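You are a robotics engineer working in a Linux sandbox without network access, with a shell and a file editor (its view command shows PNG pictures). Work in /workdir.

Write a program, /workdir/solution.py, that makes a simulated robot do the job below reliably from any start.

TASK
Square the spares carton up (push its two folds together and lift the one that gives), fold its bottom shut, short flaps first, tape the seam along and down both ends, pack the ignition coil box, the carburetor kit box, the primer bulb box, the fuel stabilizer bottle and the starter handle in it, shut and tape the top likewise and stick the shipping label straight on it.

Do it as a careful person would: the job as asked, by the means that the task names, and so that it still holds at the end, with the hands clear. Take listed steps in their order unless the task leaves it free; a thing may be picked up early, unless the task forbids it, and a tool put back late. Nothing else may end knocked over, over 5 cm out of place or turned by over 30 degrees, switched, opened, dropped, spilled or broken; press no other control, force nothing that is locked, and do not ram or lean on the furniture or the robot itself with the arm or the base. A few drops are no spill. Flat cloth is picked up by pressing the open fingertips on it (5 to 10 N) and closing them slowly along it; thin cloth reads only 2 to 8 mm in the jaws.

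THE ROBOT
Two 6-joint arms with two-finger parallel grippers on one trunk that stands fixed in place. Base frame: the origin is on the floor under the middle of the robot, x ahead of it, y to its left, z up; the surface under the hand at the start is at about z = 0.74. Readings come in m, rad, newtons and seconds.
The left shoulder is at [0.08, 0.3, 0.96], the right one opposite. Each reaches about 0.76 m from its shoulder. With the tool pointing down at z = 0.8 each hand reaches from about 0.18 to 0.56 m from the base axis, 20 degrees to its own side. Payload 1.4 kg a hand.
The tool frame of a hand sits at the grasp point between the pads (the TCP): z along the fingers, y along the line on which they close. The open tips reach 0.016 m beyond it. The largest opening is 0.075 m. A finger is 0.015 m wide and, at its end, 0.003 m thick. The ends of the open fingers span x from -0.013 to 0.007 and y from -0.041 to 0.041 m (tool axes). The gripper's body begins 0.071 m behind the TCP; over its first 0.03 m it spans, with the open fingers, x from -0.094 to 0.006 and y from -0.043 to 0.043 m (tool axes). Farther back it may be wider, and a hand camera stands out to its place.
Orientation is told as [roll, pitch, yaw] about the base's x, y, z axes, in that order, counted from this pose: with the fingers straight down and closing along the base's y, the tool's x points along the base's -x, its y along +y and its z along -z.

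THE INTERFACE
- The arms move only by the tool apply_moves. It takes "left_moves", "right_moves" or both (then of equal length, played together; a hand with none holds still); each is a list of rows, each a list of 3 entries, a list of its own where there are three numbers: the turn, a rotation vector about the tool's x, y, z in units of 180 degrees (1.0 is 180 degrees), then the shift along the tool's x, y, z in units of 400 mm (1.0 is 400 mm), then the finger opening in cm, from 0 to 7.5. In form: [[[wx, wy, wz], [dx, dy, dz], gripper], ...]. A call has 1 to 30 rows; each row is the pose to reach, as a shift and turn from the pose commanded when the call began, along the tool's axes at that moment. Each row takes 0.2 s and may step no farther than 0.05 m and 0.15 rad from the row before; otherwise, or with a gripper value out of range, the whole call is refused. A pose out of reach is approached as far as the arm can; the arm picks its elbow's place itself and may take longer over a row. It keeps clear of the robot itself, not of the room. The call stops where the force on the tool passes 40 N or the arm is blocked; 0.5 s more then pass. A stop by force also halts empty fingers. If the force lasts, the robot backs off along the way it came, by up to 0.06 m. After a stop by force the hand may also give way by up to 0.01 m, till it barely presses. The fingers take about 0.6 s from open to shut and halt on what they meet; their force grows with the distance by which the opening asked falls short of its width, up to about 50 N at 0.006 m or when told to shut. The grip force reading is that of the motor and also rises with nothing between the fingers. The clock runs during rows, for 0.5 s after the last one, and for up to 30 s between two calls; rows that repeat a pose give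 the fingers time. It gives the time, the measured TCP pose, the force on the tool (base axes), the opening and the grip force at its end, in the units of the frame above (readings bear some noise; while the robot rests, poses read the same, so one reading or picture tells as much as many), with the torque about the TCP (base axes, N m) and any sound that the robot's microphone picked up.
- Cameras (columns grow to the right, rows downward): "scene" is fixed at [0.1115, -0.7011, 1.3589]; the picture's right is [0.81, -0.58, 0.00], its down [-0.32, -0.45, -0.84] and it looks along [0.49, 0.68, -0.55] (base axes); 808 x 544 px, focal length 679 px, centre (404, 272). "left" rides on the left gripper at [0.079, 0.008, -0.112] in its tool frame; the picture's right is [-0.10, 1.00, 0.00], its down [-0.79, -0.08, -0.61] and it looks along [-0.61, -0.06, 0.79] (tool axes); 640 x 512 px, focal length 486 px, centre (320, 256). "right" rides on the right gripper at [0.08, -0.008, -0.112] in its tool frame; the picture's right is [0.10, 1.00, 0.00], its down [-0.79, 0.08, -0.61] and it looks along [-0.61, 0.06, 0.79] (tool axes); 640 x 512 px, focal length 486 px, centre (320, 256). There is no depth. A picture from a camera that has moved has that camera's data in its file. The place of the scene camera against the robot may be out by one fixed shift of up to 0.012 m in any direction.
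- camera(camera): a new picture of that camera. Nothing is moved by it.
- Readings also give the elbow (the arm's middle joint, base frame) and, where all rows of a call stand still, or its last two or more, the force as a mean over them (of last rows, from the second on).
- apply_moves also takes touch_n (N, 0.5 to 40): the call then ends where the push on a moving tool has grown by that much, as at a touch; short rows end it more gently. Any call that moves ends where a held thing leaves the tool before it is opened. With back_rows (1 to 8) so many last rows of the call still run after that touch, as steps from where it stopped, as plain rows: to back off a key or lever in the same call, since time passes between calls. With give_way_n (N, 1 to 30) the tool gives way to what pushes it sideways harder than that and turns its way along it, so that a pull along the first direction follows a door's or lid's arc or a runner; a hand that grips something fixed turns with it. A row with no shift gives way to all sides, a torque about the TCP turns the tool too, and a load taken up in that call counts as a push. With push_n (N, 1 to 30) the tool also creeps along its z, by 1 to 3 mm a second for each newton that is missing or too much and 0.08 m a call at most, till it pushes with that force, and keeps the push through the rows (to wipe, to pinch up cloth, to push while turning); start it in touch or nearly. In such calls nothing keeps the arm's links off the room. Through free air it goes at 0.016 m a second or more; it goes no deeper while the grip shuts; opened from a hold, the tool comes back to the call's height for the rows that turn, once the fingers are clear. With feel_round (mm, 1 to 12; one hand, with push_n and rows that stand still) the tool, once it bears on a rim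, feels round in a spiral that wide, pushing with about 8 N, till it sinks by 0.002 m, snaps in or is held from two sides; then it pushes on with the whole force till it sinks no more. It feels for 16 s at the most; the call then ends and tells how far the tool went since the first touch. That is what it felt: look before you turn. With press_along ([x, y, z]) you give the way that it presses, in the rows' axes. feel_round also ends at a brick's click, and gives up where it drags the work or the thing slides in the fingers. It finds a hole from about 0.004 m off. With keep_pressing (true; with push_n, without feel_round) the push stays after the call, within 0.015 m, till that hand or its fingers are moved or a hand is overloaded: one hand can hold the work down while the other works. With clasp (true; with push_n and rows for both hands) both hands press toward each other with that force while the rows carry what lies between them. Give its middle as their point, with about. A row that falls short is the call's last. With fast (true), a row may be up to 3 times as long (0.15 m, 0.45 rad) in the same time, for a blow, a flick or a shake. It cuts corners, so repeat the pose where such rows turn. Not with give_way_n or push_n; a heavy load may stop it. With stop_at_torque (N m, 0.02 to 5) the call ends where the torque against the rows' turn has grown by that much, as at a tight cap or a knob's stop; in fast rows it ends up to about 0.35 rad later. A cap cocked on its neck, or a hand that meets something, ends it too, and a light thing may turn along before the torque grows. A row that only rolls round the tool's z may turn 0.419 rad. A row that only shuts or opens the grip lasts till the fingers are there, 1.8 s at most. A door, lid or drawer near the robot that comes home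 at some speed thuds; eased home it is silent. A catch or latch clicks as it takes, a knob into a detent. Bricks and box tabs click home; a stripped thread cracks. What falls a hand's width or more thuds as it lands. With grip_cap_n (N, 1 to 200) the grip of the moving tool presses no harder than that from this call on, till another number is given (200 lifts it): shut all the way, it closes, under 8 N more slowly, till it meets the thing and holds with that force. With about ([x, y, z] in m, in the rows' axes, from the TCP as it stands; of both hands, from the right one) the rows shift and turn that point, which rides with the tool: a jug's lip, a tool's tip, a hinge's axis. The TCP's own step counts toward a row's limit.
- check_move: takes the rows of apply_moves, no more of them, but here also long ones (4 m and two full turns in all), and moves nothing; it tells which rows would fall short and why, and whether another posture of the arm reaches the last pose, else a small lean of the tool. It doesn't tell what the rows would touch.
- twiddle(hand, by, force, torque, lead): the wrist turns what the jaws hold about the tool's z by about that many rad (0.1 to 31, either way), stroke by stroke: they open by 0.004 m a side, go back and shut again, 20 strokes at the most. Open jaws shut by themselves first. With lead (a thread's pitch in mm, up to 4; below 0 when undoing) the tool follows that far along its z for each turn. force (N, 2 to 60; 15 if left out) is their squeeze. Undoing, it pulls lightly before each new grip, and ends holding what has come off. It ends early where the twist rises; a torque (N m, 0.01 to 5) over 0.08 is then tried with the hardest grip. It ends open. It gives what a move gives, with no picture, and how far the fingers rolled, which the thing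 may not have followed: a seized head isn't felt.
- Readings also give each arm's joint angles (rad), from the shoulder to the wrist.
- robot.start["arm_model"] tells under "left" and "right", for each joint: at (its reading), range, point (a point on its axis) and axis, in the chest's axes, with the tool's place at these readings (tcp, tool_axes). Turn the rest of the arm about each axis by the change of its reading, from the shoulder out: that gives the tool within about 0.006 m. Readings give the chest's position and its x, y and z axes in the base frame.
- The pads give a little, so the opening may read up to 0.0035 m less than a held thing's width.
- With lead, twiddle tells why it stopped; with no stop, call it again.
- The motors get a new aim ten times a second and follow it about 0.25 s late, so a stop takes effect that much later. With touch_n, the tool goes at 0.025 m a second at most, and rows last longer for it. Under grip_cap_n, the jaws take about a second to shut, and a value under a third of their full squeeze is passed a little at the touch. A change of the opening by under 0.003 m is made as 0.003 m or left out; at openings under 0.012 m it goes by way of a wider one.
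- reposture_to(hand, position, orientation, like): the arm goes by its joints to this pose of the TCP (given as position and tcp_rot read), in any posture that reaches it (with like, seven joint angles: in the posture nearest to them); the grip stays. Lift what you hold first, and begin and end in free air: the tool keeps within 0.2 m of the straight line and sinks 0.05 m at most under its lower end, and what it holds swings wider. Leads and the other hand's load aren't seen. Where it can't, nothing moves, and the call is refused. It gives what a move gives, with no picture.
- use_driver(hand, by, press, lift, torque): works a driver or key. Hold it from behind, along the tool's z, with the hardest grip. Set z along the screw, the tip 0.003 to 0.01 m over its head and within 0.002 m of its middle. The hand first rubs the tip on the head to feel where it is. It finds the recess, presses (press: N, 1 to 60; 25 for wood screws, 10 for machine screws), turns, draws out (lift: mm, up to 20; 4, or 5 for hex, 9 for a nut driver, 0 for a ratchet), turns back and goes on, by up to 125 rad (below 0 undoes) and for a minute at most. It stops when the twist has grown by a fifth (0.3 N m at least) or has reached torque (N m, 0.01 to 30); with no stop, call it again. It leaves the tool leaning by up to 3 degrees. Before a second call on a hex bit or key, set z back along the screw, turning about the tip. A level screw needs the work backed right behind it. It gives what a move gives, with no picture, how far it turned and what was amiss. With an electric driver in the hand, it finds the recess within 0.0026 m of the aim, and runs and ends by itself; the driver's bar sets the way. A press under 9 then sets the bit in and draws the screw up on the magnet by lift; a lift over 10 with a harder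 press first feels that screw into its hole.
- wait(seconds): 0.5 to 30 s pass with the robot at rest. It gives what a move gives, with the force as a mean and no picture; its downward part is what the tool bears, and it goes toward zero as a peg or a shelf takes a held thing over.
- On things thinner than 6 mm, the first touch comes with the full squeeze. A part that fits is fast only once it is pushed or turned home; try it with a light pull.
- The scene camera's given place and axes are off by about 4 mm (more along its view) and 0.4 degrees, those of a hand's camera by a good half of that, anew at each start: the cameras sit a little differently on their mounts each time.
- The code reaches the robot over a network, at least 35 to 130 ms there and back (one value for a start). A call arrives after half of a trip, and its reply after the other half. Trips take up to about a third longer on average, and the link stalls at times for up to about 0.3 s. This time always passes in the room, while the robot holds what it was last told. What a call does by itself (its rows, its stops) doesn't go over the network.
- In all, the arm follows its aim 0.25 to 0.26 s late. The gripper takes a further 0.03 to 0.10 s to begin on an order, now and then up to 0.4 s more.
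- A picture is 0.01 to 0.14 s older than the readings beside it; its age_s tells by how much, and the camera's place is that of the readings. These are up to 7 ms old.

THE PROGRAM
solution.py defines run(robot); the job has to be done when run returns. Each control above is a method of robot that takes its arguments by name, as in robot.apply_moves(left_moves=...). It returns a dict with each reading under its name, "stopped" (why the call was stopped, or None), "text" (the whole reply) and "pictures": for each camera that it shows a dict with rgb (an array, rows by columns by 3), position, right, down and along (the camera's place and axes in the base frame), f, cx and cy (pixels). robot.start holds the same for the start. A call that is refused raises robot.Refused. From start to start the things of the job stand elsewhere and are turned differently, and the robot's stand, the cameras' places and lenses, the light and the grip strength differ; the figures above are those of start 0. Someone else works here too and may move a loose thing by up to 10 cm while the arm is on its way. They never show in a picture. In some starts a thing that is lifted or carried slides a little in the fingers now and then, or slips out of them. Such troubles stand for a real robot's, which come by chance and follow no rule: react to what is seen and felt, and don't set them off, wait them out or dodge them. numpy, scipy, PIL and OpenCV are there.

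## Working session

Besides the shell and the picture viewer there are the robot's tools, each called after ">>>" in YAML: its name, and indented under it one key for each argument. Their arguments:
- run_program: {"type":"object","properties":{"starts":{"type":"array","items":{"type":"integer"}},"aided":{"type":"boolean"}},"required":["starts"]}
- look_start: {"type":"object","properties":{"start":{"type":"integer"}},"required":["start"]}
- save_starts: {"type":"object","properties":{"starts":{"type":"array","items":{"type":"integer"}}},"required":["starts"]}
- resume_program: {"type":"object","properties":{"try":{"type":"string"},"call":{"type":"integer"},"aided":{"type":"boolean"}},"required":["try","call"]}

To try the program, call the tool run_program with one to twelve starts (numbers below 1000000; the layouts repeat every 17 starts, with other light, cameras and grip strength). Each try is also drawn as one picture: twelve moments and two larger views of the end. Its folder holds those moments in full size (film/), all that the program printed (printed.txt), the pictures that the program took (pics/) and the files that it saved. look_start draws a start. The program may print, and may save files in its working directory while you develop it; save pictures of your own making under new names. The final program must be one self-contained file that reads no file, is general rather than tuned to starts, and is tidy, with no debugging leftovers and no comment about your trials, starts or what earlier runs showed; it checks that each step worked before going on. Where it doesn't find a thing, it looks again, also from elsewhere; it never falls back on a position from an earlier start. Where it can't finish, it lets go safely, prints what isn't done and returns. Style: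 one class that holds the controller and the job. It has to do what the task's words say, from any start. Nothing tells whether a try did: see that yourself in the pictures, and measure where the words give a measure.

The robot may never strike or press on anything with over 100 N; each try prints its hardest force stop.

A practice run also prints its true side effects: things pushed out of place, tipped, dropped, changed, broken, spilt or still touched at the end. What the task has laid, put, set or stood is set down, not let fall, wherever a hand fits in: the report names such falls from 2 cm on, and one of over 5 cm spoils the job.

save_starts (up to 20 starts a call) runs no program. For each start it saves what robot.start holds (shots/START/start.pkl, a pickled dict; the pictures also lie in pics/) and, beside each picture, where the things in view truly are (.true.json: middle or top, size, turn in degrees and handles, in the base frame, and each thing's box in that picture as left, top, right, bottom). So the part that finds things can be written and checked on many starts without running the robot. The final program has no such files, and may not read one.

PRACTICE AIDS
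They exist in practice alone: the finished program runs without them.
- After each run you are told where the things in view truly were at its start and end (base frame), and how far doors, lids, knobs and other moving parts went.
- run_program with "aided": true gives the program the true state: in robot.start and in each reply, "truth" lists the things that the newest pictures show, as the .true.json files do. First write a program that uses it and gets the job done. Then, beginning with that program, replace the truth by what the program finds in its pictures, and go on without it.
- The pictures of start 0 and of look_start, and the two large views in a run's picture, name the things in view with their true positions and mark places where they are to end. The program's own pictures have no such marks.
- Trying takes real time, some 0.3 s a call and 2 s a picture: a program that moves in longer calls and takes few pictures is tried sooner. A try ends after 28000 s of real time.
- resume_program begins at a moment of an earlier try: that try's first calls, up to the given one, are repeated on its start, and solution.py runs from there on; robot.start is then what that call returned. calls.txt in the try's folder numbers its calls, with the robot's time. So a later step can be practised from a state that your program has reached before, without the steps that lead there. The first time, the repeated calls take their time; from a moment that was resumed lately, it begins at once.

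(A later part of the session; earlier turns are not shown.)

```bash
cd /workdir; wc -l src/*.py
```

```text
   212 src/a_geo.py
   196 src/b_things.py
   231 src/c_see.py
   370 src/d_move.py
   265 src/e_look.py
   240 src/f_arrange.py
    91 src/f_square.py
   205 src/g_job.py
    94 src/h_tape.py
   109 src/i_pack.py
    52 src/j_run.py
   113 src/z_dev.py
  2178 total
```

```bash
cd /workdir; cat src/a_geo.py src/b_things.py
```

```text
"""Squares a flat carton up, shuts and tapes its bottom, packs it, shuts and tapes its top and labels it."""
import re
from functools import cache
from itertools import product
from types import SimpleNamespace

import cv2
import numpy as np
from scipy.optimize import least_squares
from scipy.spatial.transform import Rotation

HANDS = ("left", "right")
SIDE = {"left": 1, "right": -1}
OTHER = {"left": "right", "right": "left"}
X, Y, UP = np.eye(3)
ZERO = np.zeros(3)
DOWN = np.diag([-1.0, 1.0, -1.0])
CUBE = np.array(list(product((-1, 0, 1), repeat=3)))
TABLE = 0.74

# The arms: which of the seven readings are real joints, how stiff they are (N m / rad), the lag that
# their friction leaves (rad) and how far they give beyond what their motors read (rad / N m).
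JOINTS = [0, 1, 3, 4, 5, 6]
STIFFNESS = np.array([80.0, 80.0, 80.0, 10.0, 10.0, 10.0])
FRICTION = np.array([0.007, 0.007, 0.010, 0.009, 0.007, 0.009])
FLEX = np.radians([0.09, 0.09, 0.12, 0.3, 0.3, 0.3])
TIP = np.array([-0.003, 0.0, 0.016])
COLUMN, ARM_BALLS = np.array([0.06, 0.3, 0.0]), 11


# ---------------------------------------------------------------- geometry

def vec(*values):
    return np.array(values, float)


def norm(v):
    return np.linalg.norm(v, axis=-1)


def unit(v):
    return v / (norm(v)[..., None] + 1e-12)


def sin(degrees):
    return np.sin(np.radians(degrees))


def cos(degrees):
    return np.cos(np.radians(degrees))


def wrap(degrees, period=360):
    return (degrees + period / 2) % period - period / 2


def heading(v):
    return np.degrees(np.arctan2(v[1], v[0]))


def level(degrees):
    """The level unit vector with this heading."""
    return vec(cos(degrees), sin(degrees), 0)


def turn(rotvec):
    return Rotation.from_rotvec(rotvec).as_matrix()


def about(axis, degrees):
    return turn(np.multiply.outer(np.radians(degrees), axis))


def rotvec_of(R):
    return Rotation.from_matrix(R).as_rotvec()


def frame(z, x):
    """The axes with z as given and x as near to the given as can be."""
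    z = unit(z)
    x = unit(x - z * (x @ z))
    return np.stack([x, np.cross(z, x), z], 1)


def box_distance(points, boxes):
    """Signed distances of points (..., 3) from boxes (centre, axes, half sizes): (..., boxes)."""
    centre, axes, half = (np.array(part) for part in zip(*boxes))
    local = points @ axes.transpose(1, 0, 2).reshape(3, -1) - np.einsum("bi,bij->bj", centre, axes).ravel()
    out = np.abs(local.reshape(*points.shape[:-1], -1, 3)) - half
    beyond = np.maximum(out, 0)
    return np.sqrt(np.einsum("...i,...i", beyond, beyond)) + np.minimum(out.max(-1), 0)


def moved(boxes, origin, axes):
    return [(origin + axes @ c, axes @ R, half) for c, R, half in boxes]


# ---------------------------------------------------------------- arms

def make_arm(model, chest, chest_axes):
    """An arm's geometry in the base frame, with its errors: joint offsets (6), base shift (3), camera mount (6)."""
    axis = unit(np.array(model["axis"])[JOINTS] @ chest_axes)
    return SimpleNamespace(
        at=np.array(model["at"])[JOINTS], range=np.array(model["range"])[JOINTS],
        point=np.array(model["point"])[JOINTS] @ chest_axes + chest, axis=axis,
        skew=np.array([np.cross(np.eye(3), a) for a in axis]),
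        tcp=np.array(model["tcp"]) @ chest_axes + chest,
        tool=Rotation.from_matrix((np.array(model["tool_axes"]) @ chest_axes).T).as_matrix(), error=np.zeros(15))


def forward(arm, q):
    """For joint angles (n, 6): the tool's places and axes, and a point on each joint's axis and its direction."""
    d = np.atleast_2d(q) - arm.at
    R, t = np.broadcast_to(np.eye(3), (len(d), 3, 3)), np.zeros((len(d), 3))
    points, axes = [], []
    for i, K in enumerate(arm.skew):
        points.append(R @ arm.point[i] + t)
        axes.append(R @ arm.axis[i])
        R = R @ (np.eye(3) + np.sin(d[:, i, None, None]) * K + (1 - np.cos(d[:, i, None, None])) * (K @ K))
        t = points[-1] - R @ arm.point[i]
    return R @ arm.tcp + t, R @ arm.tool, np.stack(points, 1), np.stack(axes, 1)


def inverse(arm, p, R):
    """Joint angles for tool poses (n, 3), (n, 3, 3) in closed form, and how far inside their ranges they lie."""
    p, R = np.atleast_2d(p), R.reshape(-1, 3, 3)
    across, z0 = arm.axis[1], arm.tool[:, 2]
    out0 = np.cross(across, UP)

    def planar(v):
        return v @ out0 + 1j * v[2]

    wrist0 = arm.point[5] + arm.axis[5] * ((arm.point[4] - arm.point[5]) @ arm.axis[5])
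    upper, fore = planar(arm.point[2] - arm.point[1]), planar(arm.point[3] - arm.point[2])
    wrist = p + R @ (arm.tool.T @ (wrist0 - arm.tcp)) - arm.point[0]
    swing = np.arctan2(wrist[:, 1], wrist[:, 0])
    out = np.stack([np.cos(swing), np.sin(swing), 0 * swing], 1)
    z = R[:, :, 2]
    pitch = -np.angle(((z * out).sum(1) + 1j * z[:, 2]) / planar(z0))
    span = ((wrist * out).sum(1) + 1j * wrist[:, 2] - planar(wrist0 - arm.point[3]) * np.exp(-1j * pitch)
            - planar(arm.point[1] - arm.point[0]))
    stretch = (abs(span) ** 2 - abs(upper) ** 2 - abs(fore) ** 2) / (2 * abs(upper) * abs(fore))
    elbow = np.arccos(np.clip(stretch, -1, 1)) + np.angle(fore / upper)
    shoulder = -np.angle(span / (upper + fore * np.exp(-1j * elbow)))
    yaw = np.arcsin(np.clip((z * np.cross(UP, out)).sum(1), -1, 1)) - np.arcsin(z0 @ across)
    link = planar(arm.axis[4]) * np.exp(-1j * pitch)
    link = out * link.real[:, None] + UP * link.imag[:, None]
    roll = np.angle((arm.axis[4] @ (arm.tool[:, 0] + 1j * arm.tool[:, 1])) / (link * (R[:, :, 0] + 1j * R[:, :, 1])).sum(1))
    q = arm.at + np.stack([
        np.sign(arm.axis[0, 2]) * (swing - np.arctan2(out0[1], out0[0])), shoulder, elbow, pitch - shoulder - elbow,
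        yaw * np.sign(np.cross(arm.axis[4], z0) @ across), roll * np.sign(arm.axis[5] @ z0)], 1)
    middle = arm.range.mean(1)
    q = (q - middle + np.pi) % (2 * np.pi) - np.pi + middle
    margin = np.minimum(q - arm.range[:, 0], arm.range[:, 1] - q).min(1)
    return q, np.min([margin, 1.2 * (0.99 - stretch), 3 * (norm(wrist[:, :2]) - 0.06)], 0)


def joint_torques(points, axes, at, force):
    """The torques about the joints of a force (n, 3) that acts at (n, 3)."""
    return (np.cross(axes, at[:, None] - points) * np.reshape(force, (-1, 1, 3))).sum(2)


def own_weight(arm, q):
    """The torques of the arm's own weight about its joints."""
    p, R, P, A = forward(arm, q)
    lumps = np.stack([(P[:, 1] + P[:, 2]) / 2, P[:, 2], (P[:, 2] + P[:, 3]) / 2, P[:, 3], P[:, 4], P[:, 5],
                      p + R @ vec(-0.04, 0, -0.08)], 1)
    mass = (vec(2, 2, 3, 3, 4, 5, 6) > np.arange(6)[:, None]) * vec(1, 0.4, 0.6, 0.4, 0.4, 0.4, 0.7)
    lever = mass @ lumps - mass.sum(1)[:, None] * P
    return -9.81 * (A[..., 0] * lever[..., 1] - A[..., 1] * lever[..., 0])


def hand_balls(side, opening):
    """Balls (x, y, z, radius) in the tool's axes that fill the hand; the first four are the fingertips."""
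    gap = opening / 200
    balls = [(x, s * (gap + 0.0015), 0.0135, 0.0025) for s in (-1, 1) for x in (-0.006, 0.0)]
    for z, back, radius in ((0.003, -0.011, 0.003), (-0.008, -0.016, 0.004), (-0.02, -0.03, 0.006),
                            (-0.034, -0.05, 0.008), (-0.048, -0.068, 0.01), (-0.062, -0.086, 0.011)):
        for x in np.linspace(back + radius, 0.006 - radius, int((0.006 - back) / (2.6 * radius)) + 1):
            balls += [(x, s * (gap + radius), z, radius) for s in (-1, 1)]
    balls += [(x, y, -0.086, 0.017) for x in (-0.079, -0.044, -0.009) for y in (-0.029, 0, 0.029)]
    balls += [(-0.044, 0, -0.115, 0.034), (-0.044, 0, -0.15, 0.034)]
    balls += [(0.01, side * 0.004, -0.125, 0.012), (0.035, side * 0.006, -0.125, 0.009),
              (0.058, side * 0.007, -0.124, 0.009), (0.087, side * 0.008, -0.123, 0.021)]
    return np.array(balls)


def arm_balls(arm, q, carried):
    """Centres (n, m, 3) and radii (m) of the balls that fill the hand with what it carries, and the arm."""
    p, R, P, A = forward(arm, q)
    upper, fore = P[:, 2] - P[:, 1], P[:, 3] - P[:, 2]
    crank = 0.06 * unit(np.cross(fore, A[:, 1]))
    wrist = p + R @ vec(-0.044, 0, -0.167)
    links = [P[:, 1] + f * upper for f in (0.3, 0.55, 0.8, 1.0)]
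    links += [P[:, 2] + f * fore + (1 - f) * crank for f in (0.2, 0.4, 0.6, 0.8, 1.0)]
    links += [(P[:, 3] + wrist) / 2, wrist + 0.055 * unit(P[:, 4] - wrist)]
    centres = np.concatenate([p[:, None] + carried[:, :3] @ R.transpose(0, 2, 1), np.stack(links, 1)], 1)
    return centres + arm.error[6:9], np.r_[carried[:, 3], 0.04, 0.04, 0.04, 0.048, 0.048, np.full(6, 0.038)]


def tool_turns(step=10, rolls=24):
    """Tool orientations spread evenly over all that point down or about level."""
    count = int(41253 / step ** 2)
    height = 1 - 2 * (np.arange(count) + 0.5) / count
    aims = [frame(level(137.508 * i) * np.sqrt(1 - h * h) + h * UP, X + 0.01 * Y) for i, h in enumerate(height) if h < 0.1]
    return (np.array(aims)[:, None] @ turn(np.outer(np.arange(rolls) * 2 * np.pi / rolls, UP))).reshape(-1, 3, 3)


def touching(point, normal, R):
    """The TCP's place at which the shut fingertips, turned as R (..., 3, 3), touch a face at this point."""
    reach = 0.004 * np.abs(normal @ R[..., 0].T) + 0.003 * np.abs(normal @ R[..., 1].T)
    return point - R @ TIP + np.multiply.outer(reach, normal)


# ---------------------------------------------------------------- the things of the job

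LENGTH, WIDTH, HEIGHT, CARD, FLAP = 0.21, 0.15, 0.096, 0.0035, 0.075
FLAT = vec((LENGTH + WIDTH) / 2 + CARD, HEIGHT / 2 + FLAP, 1)
BOTTOM, TOP = 0, 1
LONG, SHORT = (0, 2), (1, 3)
CREASE = (0.3, 0.23)
FURNITURE = [(vec(0.5, 0, TABLE - 0.05), np.eye(3), vec(0.6, 0.9, 0.05)),
             (vec(0.05, 0, 0.8), np.eye(3), vec(0.125, 0.445, 0.065)),
             (vec(0, 0, 1.3), np.eye(3), vec(0.05, 0.05, 0.5))]

# The tape gun as it lies on its side: x from the handle to the roller, z up from the table.
ROLLER, ROLLER_RADIUS = vec(0.1425, -0.048, 0.031), 0.012
ROLL, HANDLE = vec(0.039, 0.008, 0.031), vec(-0.0875, -0.0185, 0.0285)
GUN_BOXES = [(HANDLE, np.eye(3), vec(0.066, 0.011, 0.017)), (ROLL, np.eye(3), vec(0.05, 0.05, 0.027)),
             (vec(0.115, -0.027, 0.028), about(UP, -40), vec(0.047, 0.017, 0.028))]
GUN_BALLS = np.array([(*(HANDLE + x * X), 0.018) for x in (-0.05, -0.02, 0.01, 0.04)]
                     + [(*(ROLL + 0.036 * level(a) + z * UP), 0.018) for a in range(0, 360, 45) for z in (-0.012, 0.012)]
                     + [(*(ROLLER + vec(x, y, z)), 0.012) for x, y in ((0, 0), (-0.022, 0.016), (-0.045, 0.025))
                        for z in (-0.018, 0, 0.014)])
GUN_GRASP = vec(-0.04, -0.0185, 0.023), np.diag([1.0, -1.0, -1.0])

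# How far the tape goes down the ends, and how the gun's nose leads (degrees) along the run from the seam's middle.
LEGS, LEANS = 0.031, ([-0.14, -0.1, -0.02, 0.1, 0.135], [5, 0, -5, -45, -52])


def make_spare(size, slot, stretch, width):
    size = vec(*size)
    balls = np.c_[CUBE[1::3] * (size - size[2]) / 2 + size[2] / 2 * UP, np.full(9, size[2] / 2 + 0.002)]
    return SimpleNamespace(size=size, slot=vec(*slot), stretch=stretch, width=width, squeeze=15, weight=0.7,
                           middle=size[2] / 2 * UP, balls=balls)


# The spares in the order of packing: the size (the jaws close along y), the place on the carton's floor (along,
# across, up), and the stretch of x and the width at which to grip. What is tall goes to the middle, so that the
# short flaps can be creased down into the carton.
SPARES = {"carburetor kit box": make_spare((0.075, 0.048, 0.024), (-0.045, -0.032, 0), (-0.024, 0.024), 0.048),
          "fuel stabilizer bottle": make_spare((0.088, 0.044, 0.026), (0.046, -0.032, 0), (-0.026, 0.006), 0.044),
          "ignition coil box": make_spare((0.085, 0.052, 0.036), (0, 0.031, 0), (-0.02, 0.02), 0.052),
          "primer bulb box": make_spare((0.05, 0.04, 0.032), (0, -0.037, 0.026), (-0.008, 0.008), 0.04),
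          "starter handle": make_spare((0.044, 0.078, 0.02), (0, 0.027, 0.036), (-0.01, -0.01), 0.026)}
WARES = SPARES | {"tape gun": SimpleNamespace(width=0.023, squeeze=200, weight=4.5, middle=vec(0.022, -0.006, 0.028), balls=GUN_BALLS)}

# The label's feeder has its front toward -y, and the label juts out over it.
LABEL, LABEL_END, PEEL = vec(0.076, 0.114, 0), vec(0, -0.083, 0.075), vec(0, -0.072, 0.054)
PINCH, LABEL_ASIDE = 0.014, 0.028
LABEL_BOX = (LABEL_END + LABEL[1] / 2 * Y, np.eye(3), LABEL / 2 + 0.0002 * UP)
SHAPES = {name: [(spare.size[2] / 2 * UP, np.eye(3), spare.size / 2)] for name, spare in SPARES.items()}
SHAPES["starter handle"] = [(vec(0.012, 0, 0.01), np.eye(3), vec(0.01, 0.039, 0.01)),
                            (vec(-0.01, 0, 0.01), np.eye(3), vec(0.012, 0.0105, 0.008))]
SHAPES["tape gun"] = GUN_BOXES
SHAPES["label feeder"] = [(0.0375 * UP, np.eye(3), vec(0.06, 0.059, 0.0375)), LABEL_BOX]
SHAPES["leaflet"] = [(vec(0, -0.048, 0.133), about(X, 70), vec(0.21, 0.141, 0.003)),
                     (vec(0, 0.03, 0.09), np.eye(3), vec(0.15, 0.065, 0.09))]
SHAPES["unknown"] = [(vec(0.3, 0, 0.8), np.eye(3), vec(0.8, 0.9, 0.05)), (vec(0.7, 0, 0.8), np.eye(3), vec(0.36, 0.9, 0.2))]


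def disc(centre, radius, half_height):
    return [(centre, about(UP, a), vec(radius * cos(11), radius * sin(15), half_height)) for a in range(0, 180, 30)]


# What the things look like: their parts, each with its colours. The first colour tells the thing from the others.
LOOKS = {name: [([(*SHAPES[name][0][:2], SHAPES[name][0][2] - 0.0006)], key + " grey white")]
         for name, key in zip(SPARES, ("green", "red", "blue", "orange card"))}
LOOKS["fuel stabilizer bottle"] = [([(vec(-0.01, 0, 0.013), np.eye(3), vec(0.0335, 0.0215, 0.0105)),
                                     (vec(0.0335, 0, 0.013), np.eye(3), vec(0.0095, 0.0087, 0.008))], "red grey white"),
                                   ([(vec(-0.01, 0, 0.025), np.eye(3), vec(0.0245, 0.0137, 0.001))], "white")]
LOOKS["starter handle"] = [([(vec(0.012, 0, 0.0115), np.eye(3), vec(0.0085, 0.0365, 0.005))]
                            + [(vec(-0.008, s * 0.005, 0.011), about(UP, s * 17), vec(0.012, 0.005, 0.005)) for s in (-1, 1)], "dark")]
LOOKS["leaflet"] = [(SHAPES["leaflet"][:1], "white card")]
LOOKS["label feeder"] = [([(vec(0, 0.003, 0.0365), np.eye(3), vec(0.0575, 0.053, 0.036)), LABEL_BOX], "dark grey white"),
                         ([LABEL_BOX], "white")]
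LOOKS["tape gun"] = [([(HANDLE, np.eye(3), vec(0.065, 0.01, 0.015))], "red"), (disc(ROLL, 0.053, 0.024), "card red orange")]


def make_thing(origin, axes):
    return SimpleNamespace(origin=origin, axes=axes)


def make_carton(origin, axes, skew=90.0):
    """A carton: x along it, z to its top, the front wall at +y. Flaps: bottom and top of front, right, back, left."""
    return SimpleNamespace(origin=origin, axes=axes, skew=skew, flaps=np.zeros((2, 4)), taped=())


def altered(thing, **changes):
    return SimpleNamespace(**{**vars(thing), **changes})


def shifted(thing, change):
    """The thing, shifted by x, y and turned about the upright by so many degrees."""
    return altered(thing, origin=thing.origin + vec(*change[:2], 0), axes=about(UP, change[2]) @ thing.axes)


def bent(carton, end, flaps, angle):
    angles = carton.flaps.copy()
    angles[end, list(flaps)] = angle
    return altered(carton, flaps=angles)


def walls(carton):
    """For each wall: its middle, the direction along it, the direction into the carton and half its length."""
    rise = WIDTH * vec(cos(carton.skew), -sin(carton.skew), 0)
    a, b = -LENGTH / 2 * X, LENGTH / 2 * X
    corners = carton.origin + (np.array([a, b, b + rise, a + rise, a]) - rise / 2) @ carton.axes.T
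    along = unit(np.diff(corners, axis=0))
    inward = np.cross(along, carton.axes[:, 2])
    return (corners[:-1] + corners[1:]) / 2 - inward * CARD / 2, along, inward, vec(LENGTH, WIDTH, LENGTH, WIDTH) / 2


def flap_frame(carton, end, wall, angle):
    """A flap's hinge, the direction from there to its edge, and its outer face's normal."""
    middle, _, inward, _ = walls(carton)
    out = (2 * end - 1) * carton.axes[:, 2]
    hinge = middle[wall] + out * (HEIGHT / 2 - CARD * (wall % 2))
    return hinge, out * cos(angle) + inward[wall] * sin(angle), out * sin(angle) - inward[wall] * cos(angle)


def panels(carton):
    """The four walls, the four bottom flaps and the four top flaps as boxes."""
    middle, along, inward, half = walls(carton)
    z, rim = carton.axes[:, 2], HEIGHT / 2 - CARD * (np.arange(4) % 2)
    boxes = [(middle[i], np.stack([along[i], z, inward[i]], 1), vec(half[i], rim[i], CARD / 2)) for i in range(4)]
    for end, i in product((BOTTOM, TOP), range(4)):
        out, c, s = (2 * end - 1) * z, cos(carton.flaps[end, i]), sin(carton.flaps[end, i])
        edge = out * c + inward[i] * s
        boxes.append((middle[i] + out * rim[i] + edge * FLAP / 2, np.stack([along[i], edge, out * s - inward[i] * c], 1),
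                      vec(half[i] - 0.003, FLAP / 2, CARD / 2)))
    return boxes


def lowest(boxes):
    return min(c[2] - np.abs(R[2]) @ half for c, R, half in boxes)


def standing(carton, **changes):
    """The carton, changed, at the height at which it rests on the table."""
    carton = altered(carton, **changes)
    return altered(carton, origin=carton.origin + (TABLE - lowest(panels(carton))) * UP)


def flat_carton(x, y, bearing):
    """The carton as it lies flat on its front wall; the fold that gives points along the bearing."""
    return standing(make_carton(vec(x, y, 0), about(UP, bearing) @ about(X, -90), 2.0))


def opened(carton, skew):
    """The carton with its walls at this angle and its front wall where it was."""
    return altered(carton, skew=skew, origin=carton.origin + walls(carton)[0][0] - walls(altered(carton, skew=skew))[0][0])


def parts_of(name, thing):
    """What a thing looks like where it is: boxes and their colours."""
    if name == "carton":
        return [(panels(thing), "card")]
    return [(moved(boxes, thing.origin, thing.axes), colours) for boxes, colours in LOOKS[name]]


def apart(a, b):
    """How far two poses of a small thing differ."""
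    return norm(a.origin - b.origin) + 0.04 * norm(rotvec_of(a.axes.T @ b.axes))


def gripping(thing, grasp):
    """The tool's pose for a grasp, which is its place and axes in the thing's own."""
    return thing.origin + thing.axes @ grasp[0], thing.axes @ grasp[1]


def gun_pose(grasp, roller, travel, lean):
    """The tool pose that puts the roller here, rolling along travel, with the gun's nose leading by lean degrees."""
    axes = frame(np.cross(UP, travel), travel * sin(lean) - UP * cos(lean))
    return gripping(make_thing(roller - axes @ ROLLER, axes), grasp)


def seam(carton, toward=150):
    """The middle of the carton's upper face, and the direction along it."""
    along = level(heading(carton.axes[:, 0]))
    return carton.origin + (HEIGHT + CARD) / 2 * UP, along * np.sign(along @ level(toward))


def tape_way(carton):
    """The roller's way up one end, along the seam and down the other: runs from the middle, places, normals."""
    top, along = seam(carton)
    half, chamfer, way = LENGTH / 2 + CARD, 0.006, []
    for s in (-1, 1):
        corner, part = top + s * (half - chamfer) * along - chamfer * UP, []
        for a in (0, 30, 60, 90):
            normal = UP * cos(a) + s * along * sin(a)
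            part.append((s * (half - chamfer + 0.02 * np.radians(a)), corner + (chamfer + ROLLER_RADIUS) * normal, normal))
        part.append((part[-1][0] + s * (LEGS - chamfer), part[-1][1] - (LEGS - chamfer) * UP, normal))
        way += part[::s]
    runs, places, normals = (np.array(part) for part in zip(*way))
    fine = np.arange(runs[0], runs[-1], 0.001)
    places, normals = (np.stack([np.interp(fine, runs, part) for part in v.T], 1) for v in (places, normals))
    return fine, places, unit(normals)
```

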